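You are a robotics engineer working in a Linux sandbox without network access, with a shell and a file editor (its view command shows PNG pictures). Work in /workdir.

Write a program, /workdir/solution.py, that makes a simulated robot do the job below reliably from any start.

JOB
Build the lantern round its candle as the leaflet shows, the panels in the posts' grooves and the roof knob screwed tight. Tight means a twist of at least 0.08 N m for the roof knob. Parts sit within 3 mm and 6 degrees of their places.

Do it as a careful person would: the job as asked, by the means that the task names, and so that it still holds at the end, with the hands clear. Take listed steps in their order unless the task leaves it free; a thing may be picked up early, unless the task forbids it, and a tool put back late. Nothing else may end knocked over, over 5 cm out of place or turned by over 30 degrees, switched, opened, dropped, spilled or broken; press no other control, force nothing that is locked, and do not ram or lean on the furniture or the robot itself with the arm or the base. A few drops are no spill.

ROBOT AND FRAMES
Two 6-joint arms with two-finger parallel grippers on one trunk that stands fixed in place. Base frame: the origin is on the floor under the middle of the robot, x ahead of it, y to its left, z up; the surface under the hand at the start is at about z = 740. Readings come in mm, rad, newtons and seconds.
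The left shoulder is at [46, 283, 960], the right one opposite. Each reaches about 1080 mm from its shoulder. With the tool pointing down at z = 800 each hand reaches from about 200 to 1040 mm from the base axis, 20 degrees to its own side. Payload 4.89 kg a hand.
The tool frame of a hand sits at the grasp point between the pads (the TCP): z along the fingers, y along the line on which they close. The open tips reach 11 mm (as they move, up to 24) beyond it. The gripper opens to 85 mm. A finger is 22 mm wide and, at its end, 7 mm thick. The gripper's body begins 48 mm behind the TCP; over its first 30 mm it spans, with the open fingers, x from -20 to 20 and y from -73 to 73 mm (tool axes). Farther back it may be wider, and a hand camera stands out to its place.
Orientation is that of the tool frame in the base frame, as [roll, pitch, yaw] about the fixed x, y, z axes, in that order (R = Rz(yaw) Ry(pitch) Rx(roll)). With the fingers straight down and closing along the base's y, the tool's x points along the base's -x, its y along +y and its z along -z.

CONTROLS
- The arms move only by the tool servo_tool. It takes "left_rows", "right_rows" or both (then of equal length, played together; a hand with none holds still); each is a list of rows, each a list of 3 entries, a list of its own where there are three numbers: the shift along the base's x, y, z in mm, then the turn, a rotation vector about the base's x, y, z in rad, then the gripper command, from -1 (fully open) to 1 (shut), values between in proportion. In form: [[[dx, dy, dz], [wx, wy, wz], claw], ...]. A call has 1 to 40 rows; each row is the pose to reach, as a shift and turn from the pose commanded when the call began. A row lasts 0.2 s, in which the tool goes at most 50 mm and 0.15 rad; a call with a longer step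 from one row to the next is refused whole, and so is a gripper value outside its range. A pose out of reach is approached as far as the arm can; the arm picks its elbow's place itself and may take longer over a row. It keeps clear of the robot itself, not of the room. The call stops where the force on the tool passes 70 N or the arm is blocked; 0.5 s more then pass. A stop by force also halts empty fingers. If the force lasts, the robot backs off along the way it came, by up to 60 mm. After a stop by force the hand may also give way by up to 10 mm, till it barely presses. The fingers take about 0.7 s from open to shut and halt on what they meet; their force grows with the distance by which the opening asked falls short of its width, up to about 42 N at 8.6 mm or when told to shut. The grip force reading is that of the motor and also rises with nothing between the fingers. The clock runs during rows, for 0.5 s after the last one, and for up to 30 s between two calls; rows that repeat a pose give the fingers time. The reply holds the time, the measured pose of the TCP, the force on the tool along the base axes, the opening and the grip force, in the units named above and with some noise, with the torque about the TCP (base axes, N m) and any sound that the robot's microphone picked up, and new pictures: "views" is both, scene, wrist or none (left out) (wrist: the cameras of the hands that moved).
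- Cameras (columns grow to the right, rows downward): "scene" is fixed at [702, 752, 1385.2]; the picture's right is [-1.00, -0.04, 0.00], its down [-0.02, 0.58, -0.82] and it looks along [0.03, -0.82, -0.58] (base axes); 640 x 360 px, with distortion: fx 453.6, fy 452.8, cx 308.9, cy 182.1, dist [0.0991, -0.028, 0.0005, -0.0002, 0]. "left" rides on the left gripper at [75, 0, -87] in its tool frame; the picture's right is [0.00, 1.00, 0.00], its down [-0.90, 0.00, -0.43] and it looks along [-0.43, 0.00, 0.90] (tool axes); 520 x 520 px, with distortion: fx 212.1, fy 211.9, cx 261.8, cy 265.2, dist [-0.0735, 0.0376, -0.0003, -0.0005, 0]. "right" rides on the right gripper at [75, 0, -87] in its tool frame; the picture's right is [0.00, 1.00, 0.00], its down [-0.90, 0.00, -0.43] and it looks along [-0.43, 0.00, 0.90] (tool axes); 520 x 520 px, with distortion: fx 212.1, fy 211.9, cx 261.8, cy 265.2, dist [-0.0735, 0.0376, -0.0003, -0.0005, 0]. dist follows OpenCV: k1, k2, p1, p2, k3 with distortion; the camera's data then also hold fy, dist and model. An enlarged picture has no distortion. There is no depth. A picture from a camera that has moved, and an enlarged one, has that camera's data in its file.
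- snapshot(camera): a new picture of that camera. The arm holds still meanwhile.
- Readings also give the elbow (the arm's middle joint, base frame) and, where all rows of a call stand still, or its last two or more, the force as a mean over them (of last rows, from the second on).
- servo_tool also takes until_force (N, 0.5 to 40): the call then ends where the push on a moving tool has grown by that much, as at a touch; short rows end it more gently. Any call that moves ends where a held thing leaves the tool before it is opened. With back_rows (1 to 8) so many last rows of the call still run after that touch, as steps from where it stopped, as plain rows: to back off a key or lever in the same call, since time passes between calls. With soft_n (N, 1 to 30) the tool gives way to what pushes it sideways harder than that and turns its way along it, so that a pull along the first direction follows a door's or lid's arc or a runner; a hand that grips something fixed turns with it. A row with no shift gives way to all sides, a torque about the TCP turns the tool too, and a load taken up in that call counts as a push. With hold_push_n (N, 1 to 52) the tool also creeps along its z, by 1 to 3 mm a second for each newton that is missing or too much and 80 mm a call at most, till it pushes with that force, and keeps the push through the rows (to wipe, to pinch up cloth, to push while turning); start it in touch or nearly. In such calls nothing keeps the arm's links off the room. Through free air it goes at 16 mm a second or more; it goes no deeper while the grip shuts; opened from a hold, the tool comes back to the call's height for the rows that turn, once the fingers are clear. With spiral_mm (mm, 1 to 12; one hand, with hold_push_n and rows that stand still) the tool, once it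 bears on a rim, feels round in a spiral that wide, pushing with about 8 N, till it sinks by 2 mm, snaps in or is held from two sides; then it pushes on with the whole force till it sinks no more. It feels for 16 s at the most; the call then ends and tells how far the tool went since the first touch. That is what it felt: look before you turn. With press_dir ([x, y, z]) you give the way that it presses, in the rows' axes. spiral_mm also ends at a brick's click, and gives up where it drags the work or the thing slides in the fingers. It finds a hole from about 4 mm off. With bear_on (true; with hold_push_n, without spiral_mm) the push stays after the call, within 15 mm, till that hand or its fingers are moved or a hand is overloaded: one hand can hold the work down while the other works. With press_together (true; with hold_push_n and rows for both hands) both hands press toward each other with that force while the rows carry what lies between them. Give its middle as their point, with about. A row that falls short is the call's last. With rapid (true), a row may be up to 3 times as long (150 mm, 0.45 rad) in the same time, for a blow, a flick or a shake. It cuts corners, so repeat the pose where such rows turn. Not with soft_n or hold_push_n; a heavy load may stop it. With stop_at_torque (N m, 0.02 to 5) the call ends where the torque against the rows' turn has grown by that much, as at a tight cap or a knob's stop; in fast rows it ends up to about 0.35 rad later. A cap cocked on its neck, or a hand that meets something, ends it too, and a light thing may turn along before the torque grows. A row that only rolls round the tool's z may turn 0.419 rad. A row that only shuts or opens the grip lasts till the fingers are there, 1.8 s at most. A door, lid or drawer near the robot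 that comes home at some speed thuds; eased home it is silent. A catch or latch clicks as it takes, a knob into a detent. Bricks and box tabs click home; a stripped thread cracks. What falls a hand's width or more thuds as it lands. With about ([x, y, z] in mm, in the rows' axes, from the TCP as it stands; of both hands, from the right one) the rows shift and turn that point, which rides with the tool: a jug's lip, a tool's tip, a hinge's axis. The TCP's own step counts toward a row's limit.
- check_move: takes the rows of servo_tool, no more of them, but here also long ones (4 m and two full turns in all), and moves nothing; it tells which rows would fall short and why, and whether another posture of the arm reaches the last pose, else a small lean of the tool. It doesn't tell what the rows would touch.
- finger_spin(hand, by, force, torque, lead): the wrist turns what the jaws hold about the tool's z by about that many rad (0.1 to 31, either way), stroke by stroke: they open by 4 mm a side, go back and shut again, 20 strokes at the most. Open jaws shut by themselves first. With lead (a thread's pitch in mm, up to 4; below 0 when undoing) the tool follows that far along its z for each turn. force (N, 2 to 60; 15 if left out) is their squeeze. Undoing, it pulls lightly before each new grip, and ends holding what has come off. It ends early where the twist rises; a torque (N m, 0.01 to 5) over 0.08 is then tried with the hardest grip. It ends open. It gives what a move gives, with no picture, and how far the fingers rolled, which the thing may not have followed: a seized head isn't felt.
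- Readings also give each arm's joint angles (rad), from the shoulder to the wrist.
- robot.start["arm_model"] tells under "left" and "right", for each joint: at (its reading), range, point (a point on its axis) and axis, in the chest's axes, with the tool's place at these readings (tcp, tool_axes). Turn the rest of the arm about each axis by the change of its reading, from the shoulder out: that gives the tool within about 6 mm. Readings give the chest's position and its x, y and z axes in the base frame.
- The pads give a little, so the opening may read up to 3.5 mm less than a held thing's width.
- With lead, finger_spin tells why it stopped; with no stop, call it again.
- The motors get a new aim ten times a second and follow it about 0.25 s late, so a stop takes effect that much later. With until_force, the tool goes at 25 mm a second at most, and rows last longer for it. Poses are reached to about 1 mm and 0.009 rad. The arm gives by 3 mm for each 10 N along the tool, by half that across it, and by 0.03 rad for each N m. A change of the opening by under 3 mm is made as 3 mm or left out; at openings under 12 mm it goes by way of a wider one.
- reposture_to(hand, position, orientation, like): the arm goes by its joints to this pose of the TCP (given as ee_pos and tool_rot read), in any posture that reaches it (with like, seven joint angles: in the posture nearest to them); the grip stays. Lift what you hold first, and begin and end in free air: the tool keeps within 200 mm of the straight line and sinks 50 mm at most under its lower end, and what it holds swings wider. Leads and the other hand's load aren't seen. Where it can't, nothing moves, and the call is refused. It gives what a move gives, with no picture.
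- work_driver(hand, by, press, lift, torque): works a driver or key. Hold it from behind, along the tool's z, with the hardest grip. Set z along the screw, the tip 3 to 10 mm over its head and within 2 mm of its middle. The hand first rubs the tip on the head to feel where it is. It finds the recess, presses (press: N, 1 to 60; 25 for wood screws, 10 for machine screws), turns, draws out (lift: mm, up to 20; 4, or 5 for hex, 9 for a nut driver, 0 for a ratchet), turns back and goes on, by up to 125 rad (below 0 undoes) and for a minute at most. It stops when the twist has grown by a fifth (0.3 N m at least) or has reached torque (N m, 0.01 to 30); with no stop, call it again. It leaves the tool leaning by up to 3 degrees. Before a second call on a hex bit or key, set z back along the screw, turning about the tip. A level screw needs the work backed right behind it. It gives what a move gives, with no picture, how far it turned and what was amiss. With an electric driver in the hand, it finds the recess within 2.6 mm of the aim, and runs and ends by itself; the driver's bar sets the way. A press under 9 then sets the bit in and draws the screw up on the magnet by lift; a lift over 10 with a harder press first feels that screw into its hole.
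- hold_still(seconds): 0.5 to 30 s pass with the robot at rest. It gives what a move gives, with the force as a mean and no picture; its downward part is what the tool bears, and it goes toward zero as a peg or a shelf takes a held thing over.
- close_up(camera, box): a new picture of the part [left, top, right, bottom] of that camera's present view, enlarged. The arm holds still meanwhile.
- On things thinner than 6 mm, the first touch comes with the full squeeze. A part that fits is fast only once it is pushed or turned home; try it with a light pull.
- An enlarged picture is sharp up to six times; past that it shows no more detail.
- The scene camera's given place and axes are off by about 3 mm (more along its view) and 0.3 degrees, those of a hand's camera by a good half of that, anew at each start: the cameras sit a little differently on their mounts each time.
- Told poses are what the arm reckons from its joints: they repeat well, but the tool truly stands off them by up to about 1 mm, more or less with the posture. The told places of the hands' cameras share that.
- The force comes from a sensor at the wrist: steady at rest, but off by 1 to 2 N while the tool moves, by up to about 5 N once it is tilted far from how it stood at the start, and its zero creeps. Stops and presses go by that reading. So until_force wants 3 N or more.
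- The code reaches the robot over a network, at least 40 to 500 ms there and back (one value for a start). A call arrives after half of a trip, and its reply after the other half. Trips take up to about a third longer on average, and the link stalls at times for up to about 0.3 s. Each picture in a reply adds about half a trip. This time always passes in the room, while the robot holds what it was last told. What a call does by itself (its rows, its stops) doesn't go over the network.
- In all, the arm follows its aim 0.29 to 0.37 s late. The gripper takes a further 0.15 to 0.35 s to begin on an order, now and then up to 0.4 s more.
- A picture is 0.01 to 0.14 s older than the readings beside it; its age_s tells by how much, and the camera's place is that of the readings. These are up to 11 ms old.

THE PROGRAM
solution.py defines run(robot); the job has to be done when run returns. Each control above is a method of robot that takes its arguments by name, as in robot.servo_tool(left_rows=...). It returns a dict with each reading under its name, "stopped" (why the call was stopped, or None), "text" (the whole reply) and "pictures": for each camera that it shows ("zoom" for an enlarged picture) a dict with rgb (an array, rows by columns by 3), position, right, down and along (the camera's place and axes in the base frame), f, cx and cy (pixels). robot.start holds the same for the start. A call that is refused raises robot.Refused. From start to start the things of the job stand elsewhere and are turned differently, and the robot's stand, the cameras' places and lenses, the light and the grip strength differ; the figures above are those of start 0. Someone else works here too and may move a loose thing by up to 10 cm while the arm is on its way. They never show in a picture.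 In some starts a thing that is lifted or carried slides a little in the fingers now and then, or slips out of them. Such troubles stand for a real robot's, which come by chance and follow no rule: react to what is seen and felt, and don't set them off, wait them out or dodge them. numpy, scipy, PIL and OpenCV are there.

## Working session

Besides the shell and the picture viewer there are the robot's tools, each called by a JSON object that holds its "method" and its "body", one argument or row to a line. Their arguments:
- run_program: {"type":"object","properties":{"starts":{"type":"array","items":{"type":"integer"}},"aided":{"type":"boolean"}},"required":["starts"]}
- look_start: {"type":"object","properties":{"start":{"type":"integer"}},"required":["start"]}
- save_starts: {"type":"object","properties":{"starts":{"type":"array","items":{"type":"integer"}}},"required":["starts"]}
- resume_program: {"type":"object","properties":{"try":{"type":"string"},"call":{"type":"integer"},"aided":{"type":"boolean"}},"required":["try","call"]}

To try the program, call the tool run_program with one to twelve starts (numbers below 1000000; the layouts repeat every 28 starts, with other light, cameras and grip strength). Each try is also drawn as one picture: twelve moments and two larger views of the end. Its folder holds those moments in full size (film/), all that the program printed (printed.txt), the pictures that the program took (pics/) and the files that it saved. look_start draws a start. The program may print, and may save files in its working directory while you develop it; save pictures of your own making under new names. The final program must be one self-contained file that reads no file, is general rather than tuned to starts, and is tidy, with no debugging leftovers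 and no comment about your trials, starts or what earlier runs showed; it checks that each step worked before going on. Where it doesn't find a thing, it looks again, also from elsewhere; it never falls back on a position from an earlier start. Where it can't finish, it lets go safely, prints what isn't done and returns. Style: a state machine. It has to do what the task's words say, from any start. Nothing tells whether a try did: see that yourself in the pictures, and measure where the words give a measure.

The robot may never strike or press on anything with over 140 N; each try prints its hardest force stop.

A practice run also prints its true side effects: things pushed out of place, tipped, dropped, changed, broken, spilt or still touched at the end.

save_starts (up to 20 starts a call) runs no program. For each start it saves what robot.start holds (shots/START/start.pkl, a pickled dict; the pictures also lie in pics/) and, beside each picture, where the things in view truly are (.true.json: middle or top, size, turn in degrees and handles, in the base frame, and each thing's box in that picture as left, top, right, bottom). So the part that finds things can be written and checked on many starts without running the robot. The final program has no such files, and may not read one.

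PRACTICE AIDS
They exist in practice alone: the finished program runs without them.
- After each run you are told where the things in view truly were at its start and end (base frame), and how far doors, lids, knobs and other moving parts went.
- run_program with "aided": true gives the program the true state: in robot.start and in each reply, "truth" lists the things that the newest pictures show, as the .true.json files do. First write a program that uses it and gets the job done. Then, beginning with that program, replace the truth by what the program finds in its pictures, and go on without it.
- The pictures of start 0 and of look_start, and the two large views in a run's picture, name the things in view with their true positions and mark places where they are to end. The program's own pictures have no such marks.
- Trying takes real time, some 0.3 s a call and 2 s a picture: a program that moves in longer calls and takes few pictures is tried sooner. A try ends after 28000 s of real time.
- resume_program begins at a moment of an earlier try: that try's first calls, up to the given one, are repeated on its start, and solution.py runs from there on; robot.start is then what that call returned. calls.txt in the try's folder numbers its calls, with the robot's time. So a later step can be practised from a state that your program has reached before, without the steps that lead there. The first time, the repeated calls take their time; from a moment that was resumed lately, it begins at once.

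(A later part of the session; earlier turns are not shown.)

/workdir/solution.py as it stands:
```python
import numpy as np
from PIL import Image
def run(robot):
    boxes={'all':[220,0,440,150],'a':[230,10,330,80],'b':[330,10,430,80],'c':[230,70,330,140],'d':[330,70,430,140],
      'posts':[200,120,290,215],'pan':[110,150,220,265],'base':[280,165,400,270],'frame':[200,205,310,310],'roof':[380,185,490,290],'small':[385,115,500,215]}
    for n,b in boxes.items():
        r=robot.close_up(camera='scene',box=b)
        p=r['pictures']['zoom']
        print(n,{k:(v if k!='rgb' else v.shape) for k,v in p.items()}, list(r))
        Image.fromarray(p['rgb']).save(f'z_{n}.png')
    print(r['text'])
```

```bash
cd /workdir/dev; cat > x_lib.py <<'E'
import math, pickle, time
import numpy as np, cv2
from scipy.spatial.transform import Rotation
np.set_printoptions(precision=2,suppress=True,linewidth=170)
DOWN=np.diag([-1.,1,-1])
def rotv(v): return Rotation.from_rotvec(v).as_matrix()
def vecr(R): return Rotation.from_matrix(R).as_rotvec()
def rz(a): return rotv([0,0,a])
def tool(yaw=0,lean=0,roll=0): return rz(np.radians(yaw))@DOWN@rotv([0,-np.radians(lean),0])@rotv([np.radians(roll),0,0])
LOG=[]
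class Hand:
    def __init__(s,robot,side):
        s.robot,s.side=robot,side; s.claw=-1.; s.read(robot.start)
        w=s.width
        if w<83: s.claw=1.
    def read(s,r):
        k=s.side+'_'
        s.last=r
        if k+'ee_pos' not in r: return r
        s.pos=np.array(r[k+'ee_pos'],float); s.rot=Rotation.from_euler('xyz',r[k+'tool_rot']).as_matrix()
        s.force=np.array(r[k+'wrist_force']); s.torque=np.array(r[k+'ft_torque']); s.width=r[k+'grip_width']; s.grip=r[k+'finger_force']
        return r
    def show(s,t=''):
        r=s.last
        print(t,s.side[0],'t',r.get('time_s'),'p',s.pos,'r',np.degrees(vecr(s.rot@DOWN.T)),'F',s.force,'T',s.torque,'w',s.width,'g',s.grip,r['stopped'] or '', [l for l in r['text'].split('\n') if not l.startswith(('left_','right_','time_s','chest'))])
    def servo(s,rows,**kw):
        rows=[[[float(x) for x in a],[float(x) for x in b],float(c)] for a,b,c in rows]
        s.claw=rows[-1][2]
        return s.read(s.robot.servo_tool(**{s.side+'_rows':rows},**kw))
    def goto(s,p,R=None,speed=40,claw=None,hold=1,**kw):
        R=s.rot if R is None else R
        d=np.array(p,float)-s.pos; w=vecr(R@s.rot.T)
        n=int(max(1,np.ceil(np.linalg.norm(d)/speed),np.ceil(np.linalg.norm(w)/0.13)))
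        c=s.claw if claw is None else claw
        return s.servo([(d*min(1,i/n),w*min(1,i/n),c) for i in range(1,n+1+hold)],**kw)
    def shift(s,d,w=(0,0,0),n=1,hold=1,**kw):
        d=np.array(d,float);w=np.array(w,float)
        return s.servo([(d*min(1,i/n),w*min(1,i/n),s.claw) for i in range(1,n+1+hold)],**kw)
    def jaws(s,width,n=2):
        c=float(np.clip(1-2*width/85,-1,1))
        return s.servo([((0,0,0),(0,0,0),c)]*n)
    def cam(s):
        C=s.pos+s.rot@[75,0,-87]; A=s.rot@np.array([[0,1,0],[-.903,0,-.43],[-.43,0,.903]]).T
        return C,A
    def snap(s,name):
        r=s.robot.snapshot(camera=s.side); return s.keep(name,r['pictures'][s.side],r)
    def keep(s,name,p,r):
        p=dict(p); p['tool']=(s.pos.copy(),s.rot.copy()); p['width']=s.width; p['truth']=r.get('truth'); p['side']=s.side
        pickle.dump(p,open(name+'.pkl','wb')); cv2.imwrite(name+'.png',p['rgb'][...,::-1]); return p
    def zoom(s,name,pt,half):
        C,A=s.cam(); q=A.T@(np.array(pt)-C); u=261.8+212.1*q[0]/q[2]*.98; v=265.2+212*q[1]/q[2]*.98; h=max(43,212*half/q[2])
        h=min(h,259); u=np.clip(u,h,520-h); v=np.clip(v,h,520-h)
        r=s.robot.close_up(camera=s.side,box=[int(u-h),int(v-h),int(u+h),int(v+h)])
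        return s.keep(name,r['pictures']['zoom'],r)
    def aim(s,pt,dist,R):
        """put the camera's axis on pt at dist"""
        C=np.array(pt)-dist*(R@[-.43,0,.903])
        return C-R@[75,0,-87]
E
cat > x1.py <<'E'
def run(robot):
    L=Hand(robot,'left'); R=Hand(robot,'right')
    R.goto([600,-450,1050],tool()); R.show('park')
    def look(H,name,pt,dist,rot,half):
        H.goto(H.aim(pt,dist,rot),rot); H.show(name); print('   want',H.aim(pt,dist,rot)); H.zoom(name,pt,half)
    # camera looks 25 deg forward of the tool axis
    look(L,'posts1',[885,130,893],220,tool(0,10),70)
    look(L,'posts2',[885,130,893],220,tool(-60,0),70)
    L.snap('posts2_full')
    look(L,'pan1',[845,300,868],230,tool(0,0),110)
    look(L,'pan2',[790,300,830],260,tool(0,20),90)
    look(L,'frame1',[718,127,767],300,tool(0,-15),100)
    look(L,'base1',[775,-65,779],300,tool(0,0),100)
    L.zoom('base1s',[718,-8,779],25)
    L.goto([600,350,1050],tool())
    look(R,'base2',[775,-65,779],280,tool(0,-15),100)
    look(R,'sock1',[718,-122,779],190,tool(0,-10),25)
    look(R,'rec1',[775,-65,779],190,tool(0,0),40)
    look(R,'roof1',[725,-255,800],260,tool(0,-15),100)
    R.goto([560,-255,950],tool(0,30))
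    look(R,'roof2',[725,-255,790],300,tool(0,55),100)
    R.zoom('roof3',[725,-255,820],30)
    R.goto([560,-255,1000],tool(0,0))
    look(R,'dish1',[868,-291,760],220,tool(0,0),40)
    look(R,'dome1',[925,-370,760],220,tool(0,5),40)
    look(R,'candle1',[884,-463,800],250,tool(0,10),60)
    R.zoom('knob1',[818,-466,762],25)
    R.goto([700,-400,1000],tool(0,0))
    R.snap('open'); R.jaws(40,4); R.show(); R.snap('half'); R.jaws(0,4); R.show(); R.snap('shut')
    for d in [0.3,0.3,0.3,-0.3,-0.3,1,-1]:
        R.shift([d,0,0]); R.show(f'step {d}')
    for d in [0.003,0.003,-0.003]:
        R.shift([0,0,0],[0,d,0]); R.show(f'turn {d}')
E
cat x_lib.py x1.py > ../solution.py
```

```text
(no output)
```

{"method": "run_program", "body": {
  "starts": [0],
  "aided": true
}}

```text
start 0: the program ran to its end; ended at 65 s after 52 calls; force stops 0; side effects: none; picture: runs/006_start0/film.png
truly, at the start (base frame, mm): candle dish middle [868.0, -291.0, 757.0], turned -163.0 degrees; pillar candle middle [884.0, -463.0, 787.0], turned 74.0 degrees; corner post middle [852.0, 163.0, 823.0], turned -90.0 degrees; crossed panel middle [770.0, 300.0, 810.0], turned -90.0 degrees; corner post middle [852.0, 97.0, 823.0], turned -180.0 degrees; crossed panel middle [820.0, 300.0, 810.0], turned -90.0 degrees; corner post middle [918.0, 163.0, 823.0], turned 0.0 degrees; crossed panel middle [870.0, 300.0, 810.0], turned -90.0 degrees; corner post middle [918.0, 97.0, 823.0], turned -90.0 degrees; crossed panel middle [920.0, 300.0, 810.0], turned -90.0 degrees; top frame middle [718.0, 127.0, 758.0], turned -90.0 degrees; lantern roof middle [725.0, -255.0, 792.0], turned -90.0 degrees; cupola dome middle [925.0, -370.0, 756.0], turned -168.0 degrees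; roof knob middle [818.0, -466.0, 762.0], turned -101.0 degrees; lantern work board middle [785.0, -65.0, 754.0], turned -90.0 degrees; lantern base middle [775.0, -65.0, 764.0], turned -90.0 degrees
truly, at the end (base frame, mm): candle dish middle [868.0, -291.0, 757.0], turned -163.0 degrees; pillar candle middle [884.0, -463.0, 787.0], turned 74.0 degrees; corner post middle [852.0, 163.0, 823.0], turned -90.0 degrees; crossed panel middle [770.0, 300.0, 810.0], turned -90.0 degrees; corner post middle [852.0, 97.0, 823.0], turned -180.0 degrees; crossed panel middle [820.0, 300.0, 810.0], turned -90.0 degrees; corner post middle [918.0, 163.0, 823.0], turned 0.0 degrees; crossed panel middle [870.0, 300.0, 810.0], turned -90.0 degrees; corner post middle [918.0, 97.0, 823.0], turned -90.0 degrees; crossed panel middle [920.0, 300.0, 810.0], turned -90.0 degrees; top frame middle [718.0, 127.0, 758.0], turned -90.0 degrees; lantern roof middle [725.0, -255.0, 792.0], turned -90.0 degrees; cupola dome middle [925.0, -370.0, 756.0], turned -168.0 degrees; roof knob middle [818.0, -466.0, 762.0], turned -101.0 degrees; lantern base middle [775.0, -65.0, 764.0], turned -90.0 degrees
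of: [3.142, -2.793]"]
   want [ 895.74 -370.    869.53]
candle1 r t 45.1 p [ 827.8 -462.6  931.2] r [  0.09 -10.14   0.04] F [0.4 0.5 0.7] T [-0.08  0.1  -0.02] w 85.1 g 0.0  ["right joints allow a turn about the tool's z of: [3.142, -2.793]"]
   want [ 827.9 -463.   931. ]
 r t 50.0 p [ 699.9 -400.  1000.3] r [ 0.21 -0.17  0.09] F [0.6 0.2 0.4] T [-0.03  0.09 -0.01] w 40.0 g 0.0  ["right joints allow a turn about the tool's z of: [3.142, -2.793]"]
 r t 52.5 p [ 699.9 -400.  1000.3] r [ 0.09 -0.17  0.09] F [ 0.5 -0.1  0.3] T [ 0.02  0.07 -0.01] w 0.0 g 33.8  ["right joints allow a turn about the tool's z of: [3.142, -2.793]"]
step 0.3 r t 54.0 p [ 699.9 -400.  1000.3] r [ 0.21 -0.17  0.09] F [0.6 0.3 0.3] T [-0.05  0.1  -0.01] w 0.0 g 33.8  ["right joints allow a turn about the tool's z of: [3.142, -2.793]"]
step 0.3 r t 55.3 p [ 699.9 -400.  1000.3] r [ 0.21 -0.17  0.09] F [0.7 0.2 0.3] T [-0.04  0.11 -0.01] w 0.0 g 33.6  ["right joints allow a turn about the tool's z of: [3.142, -2.793]"]
step 0.3 r t 56.6 p [ 701.  -399.9 1000.5] r [ 0.21 -0.17  0.09] F [ 0.4 -0.1  0.5] T [0.03 0.06 0.  ] w 0.0 g 34.2  ["right joints allow a turn about the tool's z of: [3.142, -2.793]"]
step -0.3 r t 57.8 p [ 701.  -400.  1000.6] r [ 0.09 -0.17  0.09] F [0.3 0.  0.4] T [0.01 0.05 0.  ] w 0.0 g 33.7  ["right joints allow a turn about the tool's z of: [3.142, -2.793]"]
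step -0.3 r t 59.0 p [ 700.  -399.9 1000.4] r [ 0.09 -0.17  0.09] F [ 0.4 -0.3  0.2] T [ 0.05  0.07 -0.01] w 0.0 g 33.8  ["right joints allow a turn about the tool's z of: [3.142, -2.793]"]
step 1 r t 60.3 p [ 700.9 -399.8 1000.4] r [ 0.21 -0.17  0.09] F [ 0.1 -0.4  0. ] T [ 0.06  0.03 -0.01] w 0.0 g 33.7  ["right joints allow a turn about the tool's z of: [3.142, -2.793]"]
step -1 r t 61.5 p [ 700.2 -399.9 1000.7] r [ 0.09 -0.17  0.09] F [0.  0.1 0.1] T [-0.02  0.01 -0.01] w 0.0 g 33.4  ["right joints allow a turn about the tool's z of: [3.142, -2.793]"]
turn 0.003 r t 62.8 p [ 700.1 -399.9 1000.6] r [ 0.21 -0.17  0.09] F [0.4 0.  0.1] T [-0.01  0.07 -0.01] w 0.0 g 33.6  ["right joints allow a turn about the tool's z of: [3.142, -2.793]"]
turn 0.003 r t 64.0 p [ 700.2 -399.8 1000.6] r [0.09 0.29 0.09] F [ 0.1  0.  -0.2] T [-0.01  0.01  0.  ] w 0.0 g 34.1  ["right joints allow a turn about the tool's z of: [3.142, -2.793]"]
turn -0.003 r t 65.2 p [ 700.2 -399.9 1000.7] r [0.09 0.29 0.09] F [ 0.2 -0.1  0. ] T [0.01 0.02 0.  ] w 0.0 g 33.8  ["right joints allow a turn about the tool's z of: [3.142, -2.793]"]
```

```bash
cd /workdir/runs/006_start0; sed 's/\["\(left\|right\) joints allow.*//' printed.txt | head -32; cat > /workdir/dev/mont.py <<'E'
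import sys
from PIL import Image, ImageDraw
def mont(files,out,cols=3,size=None):
    ims=[Image.open(f).convert('RGB') for f in files]
    if size: ims=[i.resize((size,int(size*i.height/i.width)),Image.LANCZOS) for i in ims]
    w=max(i.width for i in ims);h=max(i.height for i in ims)
    W=Image.new('RGB',(w*min(cols,len(ims)),h*((len(ims)+cols-1)//cols)))
    for k,(i,f) in enumerate(zip(ims,files)):
        ImageDraw.Draw(i).text((3,3),f.split('/')[-1][:-4],fill=(0,255,0)); W.paste(i,((k%cols)*w,(k//cols)*h))
    W.save(out)
if __name__=='__main__':
    mont(sys.argv[4:],'/workdir/pics/'+sys.argv[1]+'.png',int(sys.argv[2]),int(sys.argv[3]) or None)
E
python3 /workdir/dev/mont.py m1 3 0 posts1.png posts2.png pan1.png pan2.png frame1.png base1.png
python3 /workdir/dev/mont.py m2 4 480 sock1.png rec1.png roof1.png roof2.png roof3.png dish1.png dome1.png candle1.png knob1.png open.png half.png shut.png
```

```text
park r t 1.8 p [ 600.  -450.2 1050.2] r [-0.03  0.   -0.03] F [ 0.  -0.3 -0.2] T [ 0.03  0.02 -0.01] w 85.1 g 0.0  
posts1 l t 4.0 p [846.2 130.5 999.5] r [-0.2  -9.8   0.07] F [ 0.1  0.3 -0.3] T [-0.06  0.   -0.01] w 85.1 g 0.2  
   want [846.31 130.   999.56]
posts2 l t 7.2 p [ 875.2  146.9 1005.1] r [ -0.15  -0.19 -60.19] F [-0.2  0.2  0.1] T [-0.02 -0.01 -0.01] w 85.1 g 0.0  
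   want [ 875.2   146.97 1004.66]
pan1 l t 10.7 p [821.1 299.5 988.4] r [0.02 0.   0.09] F [ 0.4 -0.5 -1. ] T [ 0.05  0.07 -0.01] w 85.1 g 0.1  
   want [821.1  300.   988.69]
pan2 l t 12.9 p [704.9 300.3 956.8] r [  0.26 -19.88   0.02] F [ 0.1  0.9 -0.7] T [-0.11 -0.03 -0.03] w 85.1 g 0.0  
   want [704.88 300.   956.28]
frame1 l t 15.2 p [713.6 126.8 958.5] r [ 0.04 15.01 -0.03] F [ 0.7 -0.2 -0.3] T [ 0.04  0.13 -0.01] w 85.1 g 0.0  
   want [713.44 127.   958.61]
base1 l t 17.5 p [720.7 -65.6 962.7] r [-0.32 -0.11  0.09] F [ 0.3 -0.1 -0.1] T [ 0.    0.07 -0.01] w 85.1 g 0.1  
   want [721.  -65.  962.9]
base2 r t 24.7 p [774.6 -64.6 950.7] r [ 0.09 14.9   0.01] F [ 0.6 -0.3  1. ] T [ 0.04  0.03 -0.02] w 85.1 g 0.1  
   want [774.07 -65.   950.94]
sock1 r t 26.6 p [ 725.5 -122.2  863.2] r [ 0.1  10.08 -0.1 ] F [ 0.3 -0.5  0.1] T [ 0.07  0.06 -0.01] w 85.1 g 0.0  
   want [ 726.09 -122.    863.45]
rec1 r t 28.3 p [768.2 -65.3 864. ] r [-0.02  0.29 -0.09] F [-0.1 -0.2  0.3] T [ 0.01 -0.03 -0.01] w 85.1 g 0.1  
   want [768.3  -65.   863.57]
roof1 r t 30.9 p [ 728.1 -254.6  952.4] r [-0.12 14.61  0.22] F [ 0.4 -0.3  0.9] T [ 0.05  0.03 -0.01] w 85.1 g 0.2  
   want [ 727.7  -255.    952.27]
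roof2 r t 35.2 p [ 544.1 -254.6  851.4] r [  0.04 -55.    -0.2 ] F [-0.6  0.9 -0.1] T [-0.11 -0.08 -0.03] w 85.1 g 0.0  
   want [ 543.38 -255.    851.25]
dish1 r t 41.1 p [ 848.  -291.3  871.2] r [-0.49  0.29 -0.09] F [0.3 0.2 0. ] T [-0.03  0.04  0.  ] w 85.1 g 0.0  
   want [ 848.4  -291.    871.66]
dome1 r t 43.0 p [ 896.4 -370.5  869.4] r [ 0.22 -4.98  0.33] F [0.5 0.3 0.1] T [-0.04  0.07  0.  ] w 85.1 g 0.0  
   want [ 895.74 -370.    869.53]
candle1 r t 45.1 p [ 827.8 -462.6  931.2] r [  0.09 -10.14   0.04] F [0.4 0.5 0.7] T [-0.08  0.1  -0.02] w 85.1 g 0.0  
   want [ 827.9 -463.   931. ]
 r t 50.0 p [ 699.9 -400.  1000.3] r [ 0.21 -0.17  0.09] F [0.6 0.2 0.4] T [-0.03  0.09 -0.01] w 40.0 g 0.0  
 r t 52.5 p [ 699.9 -400.  1000.3] r [ 0.09 -0.17  0.09] F [ 0.5 -0.1  0.3] T [ 0.02  0.07 -0.01] w 0.0 g 33.8  
step 0.3 r t 54.0 p [ 699.9 -400.  1000.3] r [ 0.21 -0.17  0.09] F [0.6 0.3 0.3] T [-0.05  0.1  -0.01] w 0.0 g 33.8  
```

View /workdir/pics/m1.png

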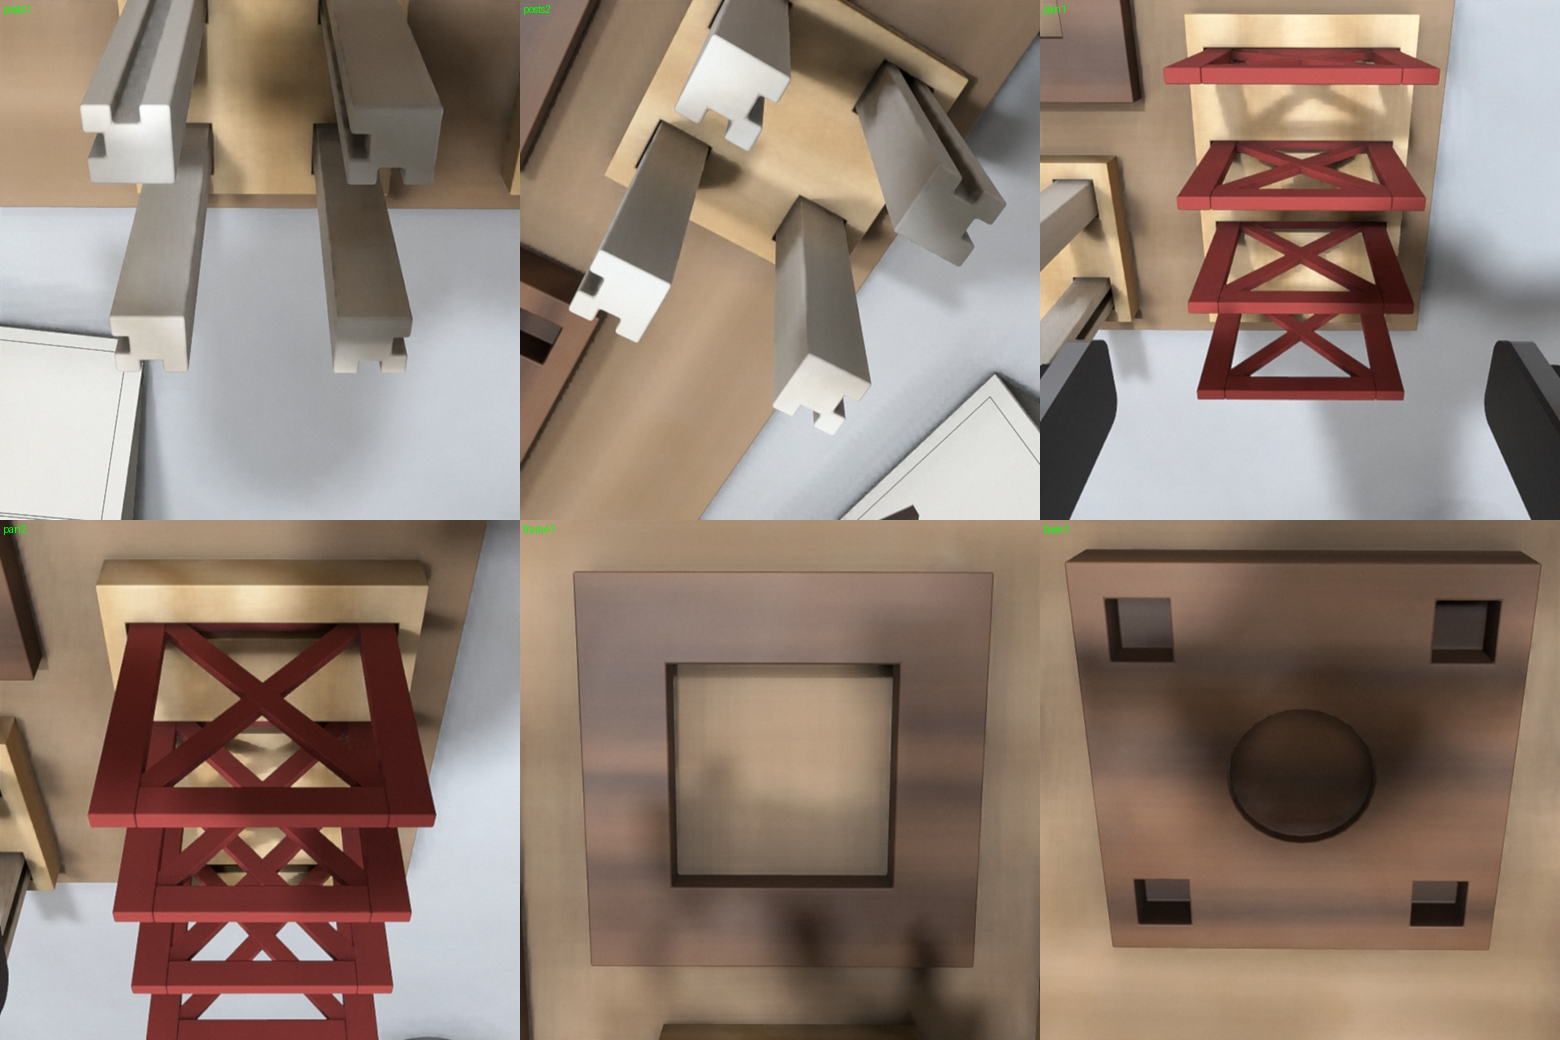

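View /workdir/pics/m2.png

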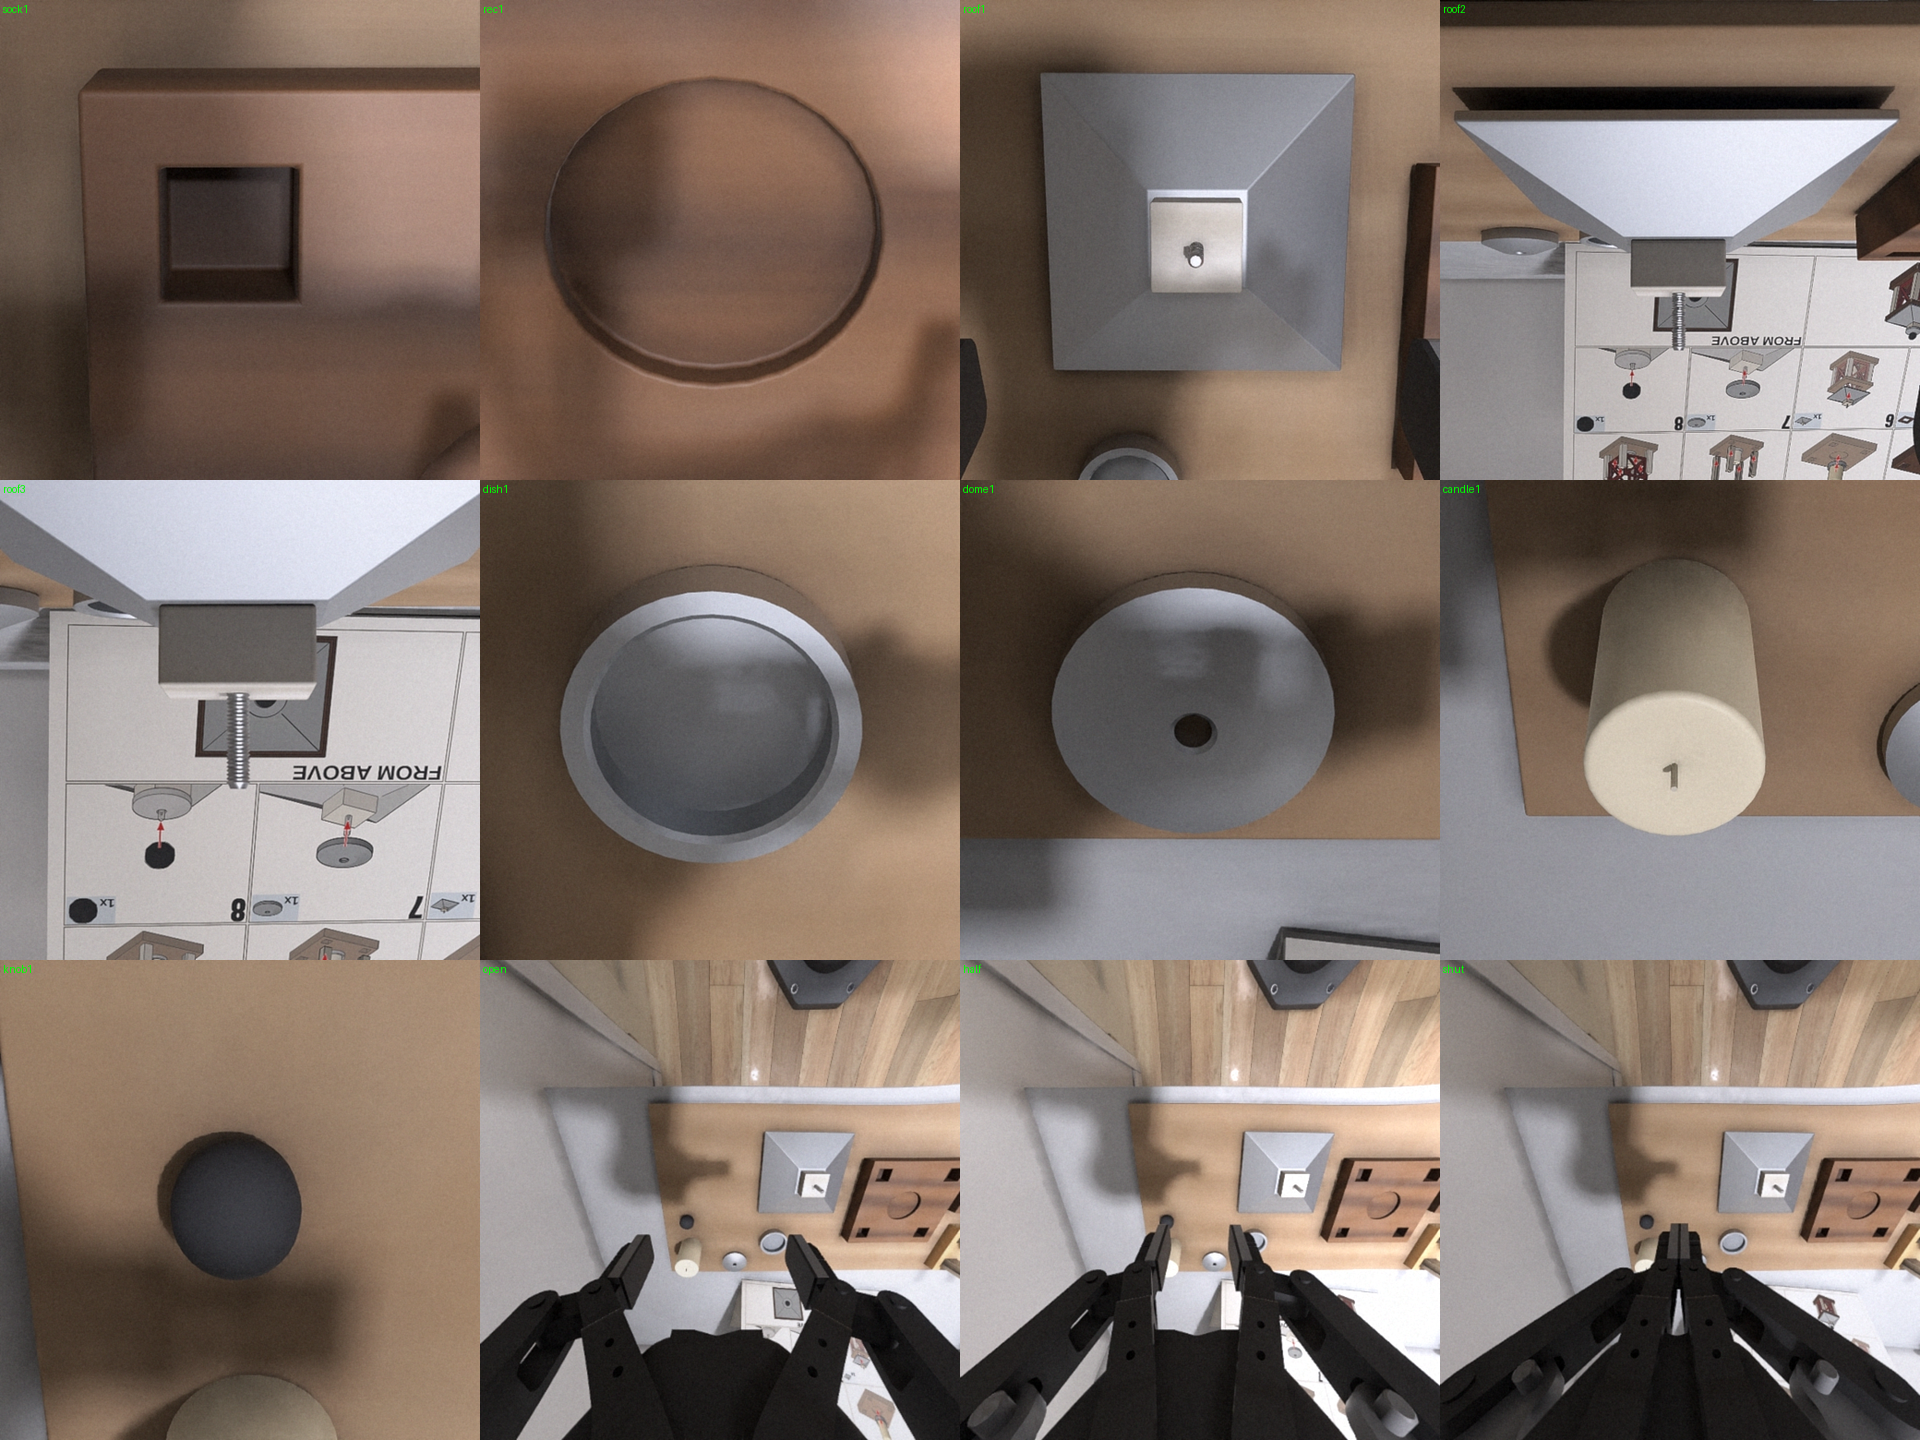

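```bash
cd /workdir/dev; cat > meas.py <<'E'
import pickle,numpy as np,cv2,glob
np.set_printoptions(precision=3,suppress=True,linewidth=170)
D='/workdir/runs/006_start0/'
def load(n): return pickle.load(open(D+n+'.pkl','rb'))
def proj(p,P):
    A=np.c_[p['right'],p['down'],p['along']]; q=(P-p['position'])@A
    return np.stack([p['cx']+p['f']*q[...,0]/q[...,2],p['cy']+p['f']*q[...,1]/q[...,2]],-1)
def line(n,a,b,thr=4,wid=None):
    p=load(n);a=np.array(a,float);b=np.array(b,float);L=np.linalg.norm(b-a);t=np.arange(0,L,0.05)
    P=a+t[:,None]*(b-a)/L
    uv=proj(p,P).astype('f4'); im=cv2.GaussianBlur(p['rgb'].astype('f4'),(0,0),1)
    v=cv2.remap(im,uv[None,:,0],uv[None,:,1],cv2.INTER_CUBIC)[0]
    from scipy.ndimage import gaussian_filter1d as g1
    from scipy.signal import find_peaks
    g=np.linalg.norm(g1(v,3,axis=0,order=1),axis=1)*20
    k,_=find_peaks(g,prominence=thr*3)
    ax=np.argmax(abs(b-a))
    print(n,'xyz'[ax],' '.join(f'{P[i,ax]:.2f}({g[i]:.0f})' for i in k))
if __name__=='__main__':
  for n in ['posts1','posts2','pan1','frame1','base1','base2','sock1','roof2','dish1','open']:
    p=load(n);t,R=p['tool'];A=np.c_[p['right'],p['down'],p['along']]
    print(n,R.T@(p['position']-t),(R.T@A)[:,2],(R.T@A)[:,0],p['f'],p['rgb'].shape)
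  line('base2',[718,-160,779],[718,30,779]);line('base2',[832,-160,779],[832,30,779]);line('base2',[775,-160,779],[775,30,779])
  line('base2',[680,-122,779],[870,-122,779]);line('base2',[680,-65,779],[870,-65,779])
  line('sock1',[718,-150,779],[718,-100,779]);line('sock1',[690,-122,779],[740,-122,779])
  line('rec1',[775,-100,779],[775,-30,779]);line('rec1',[740,-65,779],[810,-65,779])
  line('frame1',[718,35,767],[718,220,767]);line('frame1',[625,127,767],[810,127,767])
  line('posts1',[843,80,893],[843,115,893],8);line('posts1',[852,80,893],[852,115,893],8);line('posts1',[835,97,893],[870,97,893],8);line('posts1',[835,88,893],[870,88,893],8)
  line('dish1',[868,-325,765],[868,-255,765]);line('dish1',[830,-291,765],[905,-291,765])
  line('dome1',[925,-405,757],[925,-335,757]);line('dome1',[890,-370,757],[960,-370,757]);line('dome1',[925,-385,763],[925,-355,763]);line('dome1',[910,-370,763],[940,-370,763])
  line('candle1',[884,-495,819],[884,-430,819]);line('candle1',[850,-455,819],[920,-455,819])
  line('roof1',[725,-340,760],[725,-170,760]);line('roof1',[640,-240,760],[810,-240,760])
  line('roof2',[651,-230,745],[651,-230,775]);line('roof3',[708,-245,785],[708,-245,820]);line('roof3',[708,-280,803],[708,-230,803]);line('roof3',[725,-255,815],[725,-255,845]);line('roof3',[725,-262,830],[725,-248,830])
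  line('pan2',[767,300,760],[767,300,875]);line('pan2',[767,240,840],[767,360,840]);line('pan1',[760,300,868],[780,300,868]);line('pan1',[770,240,868],[770,360,868])
E
python3 meas.py
```

```text
posts1 [ 74.093   0.126 -87.485] [-0.431 -0.002  0.903] [-0.001  1.     0.002] 805.0 (520, 520, 3)
posts2 [ 75.087   0.636 -87.601] [-0.431  0.     0.902] [ 0.  1. -0.] 806.0 (520, 520, 3)
pan1 [ 73.999   0.654 -87.6  ] [-0.43  -0.002  0.902] [-0.001  1.     0.002] 527.9 (520, 520, 3)
frame1 [ 74.31    0.032 -87.54 ] [-0.43  -0.003  0.903] [0.    1.    0.003] 769.7 (520, 520, 3)
base1 [ 74.123   0.528 -87.653] [-0.429 -0.002  0.903] [-0.001  1.     0.002] 769.7 (520, 520, 3)
base2 [ 75.372  -0.54  -87.671] [-0.43  -0.001  0.903] [-0.002  1.    -0.   ] 712.6 (520, 520, 3)
sock1 [ 74.856  -0.253 -87.953] [-0.43  -0.003  0.903] [-0.     1.     0.003] 1273.4 (520, 520, 3)
roof2 [ 74.982  -0.227 -87.399] [-0.429 -0.001  0.903] [0.001 1.    0.001] 765.1 (520, 520, 3)
dish1 [ 74.941  -0.273 -87.827] [-0.43  -0.001  0.903] [-0.001  1.     0.001] 1273.4 (520, 520, 3)
open [ 75.038  -0.24  -87.826] [-0.43  -0.001  0.903] [-0.001  1.     0.001] 212.1 (520, 520, 3)
base2 y -148.75(77) -147.75(17) -136.45(73) -131.80(60) -113.25(46) -21.85(88) -3.00(116) 1.55(161) 13.15(46) 14.05(36)
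base2 y -148.70(67) -136.45(49) -131.90(38) -113.50(41) -21.65(25) -2.95(69) 1.55(77) 13.75(124)
base2 y -148.80(25) -96.25(42) -94.65(30) -40.10(93) -38.60(115) 13.90(58)
base2 x 693.90(42) 694.80(41) 706.25(109) 708.45(45) 728.45(18) 729.65(49) 821.45(74) 837.15(37) 844.25(59) 856.50(58)
base2 x 693.80(34) 694.75(58) 746.90(65) 748.45(27) 795.50(13) 801.75(41) 803.75(62) 856.70(26)
sock1 y -149.05(76) -148.50(55) -136.75(84) -134.80(57) -115.55(80) -114.85(50) -113.95(122) -111.45(14) -109.60(13)
sock1 x 690.70(116) 692.40(21) 694.30(107) 695.30(34) 706.50(125) 708.80(38) 718.35(14) 722.75(29) 723.55(69) 729.35(104) 730.20(32) 735.70(14)
rec1 y -96.15(27) -94.75(39) -85.20(13) -76.55(14) -64.60(17) -64.00(16) -51.70(16) -44.60(14) -40.50(76) -38.75(103)
rec1 x 741.35(16) 744.60(14) 747.25(82) 748.35(30) 752.80(18) 757.80(13) 765.10(18) 766.40(15) 779.45(13) 799.65(59) 800.50(103) 804.15(117) 805.05(32)
frame1 y 48.45(60) 49.35(28) 82.05(92) 84.85(87) 168.55(89) 171.30(62) 204.85(57)
frame1 x 638.95(36) 639.90(48) 672.50(73) 673.55(44) 678.25(42) 756.25(85) 761.65(51) 795.60(25)
posts1 y 86.00(149) 93.30(279) 94.55(60) 100.35(251) 107.75(281) 111.90(102)
posts1 y 87.50(86) 90.95(199) 107.70(200) 109.90(43)
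posts1 x 836.65(47) 845.30(158) 862.00(95) 869.40(53)
posts1 x 840.30(149) 847.60(127) 850.70(43) 854.65(110) 861.85(63) 869.50(93)
dish1 y -321.10(149) -316.85(36) -315.55(137) -313.80(29) -306.70(16) -300.30(13) -294.40(15) -280.50(14) -275.80(21) -273.45(47) -271.10(83) -269.80(165) -268.15(14) -265.55(192)
dish1 x 833.35(16) 836.10(70) 836.60(43) 841.20(349) 845.45(314) 846.15(261) 850.65(29) 854.40(32) 856.60(20) 863.95(20) 884.15(15) 884.85(56) 890.35(111) 892.30(34) 896.50(51)
dome1 y -403.80(19) -399.25(150) -374.15(32) -371.25(43) -363.85(14) -361.05(13) -345.60(185) -341.20(17) -337.85(14)
dome1 x 891.30(14) 895.85(62) 896.40(51) 899.20(319) 900.35(22) 902.75(31) 907.45(51) 910.85(16) 915.95(13) 925.55(92) 931.45(118) 933.45(43) 939.40(14) 952.55(34) 954.20(122) 959.70(15)
dome1 y -382.00(15) -379.60(14) -375.95(183) -370.10(16) -368.95(109) -368.00(84) -366.20(13) -357.50(14)
dome1 x 912.80(14) 922.10(93) 927.80(121) 929.75(44) 935.50(14)
candle1 y -486.80(135) -468.00(169) -466.45(32) -465.85(33) -464.65(191) -443.90(214)
candle1 x 864.55(61) 867.50(22) 902.60(79)
roof1 y -331.10(76) -281.80(43) -280.00(58) -235.00(65) -233.35(129) -184.20(19)
roof1 x 652.40(67) 706.45(108) 710.40(188) 712.80(153) 750.60(20) 757.75(42) 799.25(16)
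roof2 z 750.50(126) 758.45(136) 762.20(243)
roof3 z 790.75(221) 791.60(210) 792.40(104) 810.80(191) 812.00(34) 812.90(36) 814.85(244) 819.35(75)
roof3 y -276.00(277) -275.25(17) -239.55(15) -238.35(51) -237.55(43) -236.80(39) -235.15(169) -233.40(365)
roof3 z 815.30(17) 816.00(39) 817.30(21) 818.95(24) 820.10(18) 822.30(20) 823.25(20) 824.85(22) 826.90(22) 827.85(27) 829.00(23) 831.45(24) 833.05(27) 834.00(88) 835.45(120)
roof3 y -259.70(228) -257.35(209) -255.95(183) -254.25(176)
pan2 z 766.00(108) 776.90(27) 786.65(27) 804.20(110) 822.90(128) 825.45(106) 831.60(116) 838.35(64) 841.20(18) 850.25(47) 853.40(171) 856.15(37) 867.55(52) 872.70(75)
pan2 y 248.15(197) 263.10(53) 270.40(27) 285.30(31) 288.95(60) 290.30(23) 300.95(24) 304.30(26) 310.35(36) 313.50(19) 351.10(132) 355.35(74) 358.00(20)
pan1 x 760.40(21) 763.70(19) 766.45(76) 772.40(84) 779.60(39)
pan1 y 240.45(94) 248.35(46) 261.80(55) 262.80(57) 337.05(53) 338.05(51) 351.60(93) 354.15(79)
```

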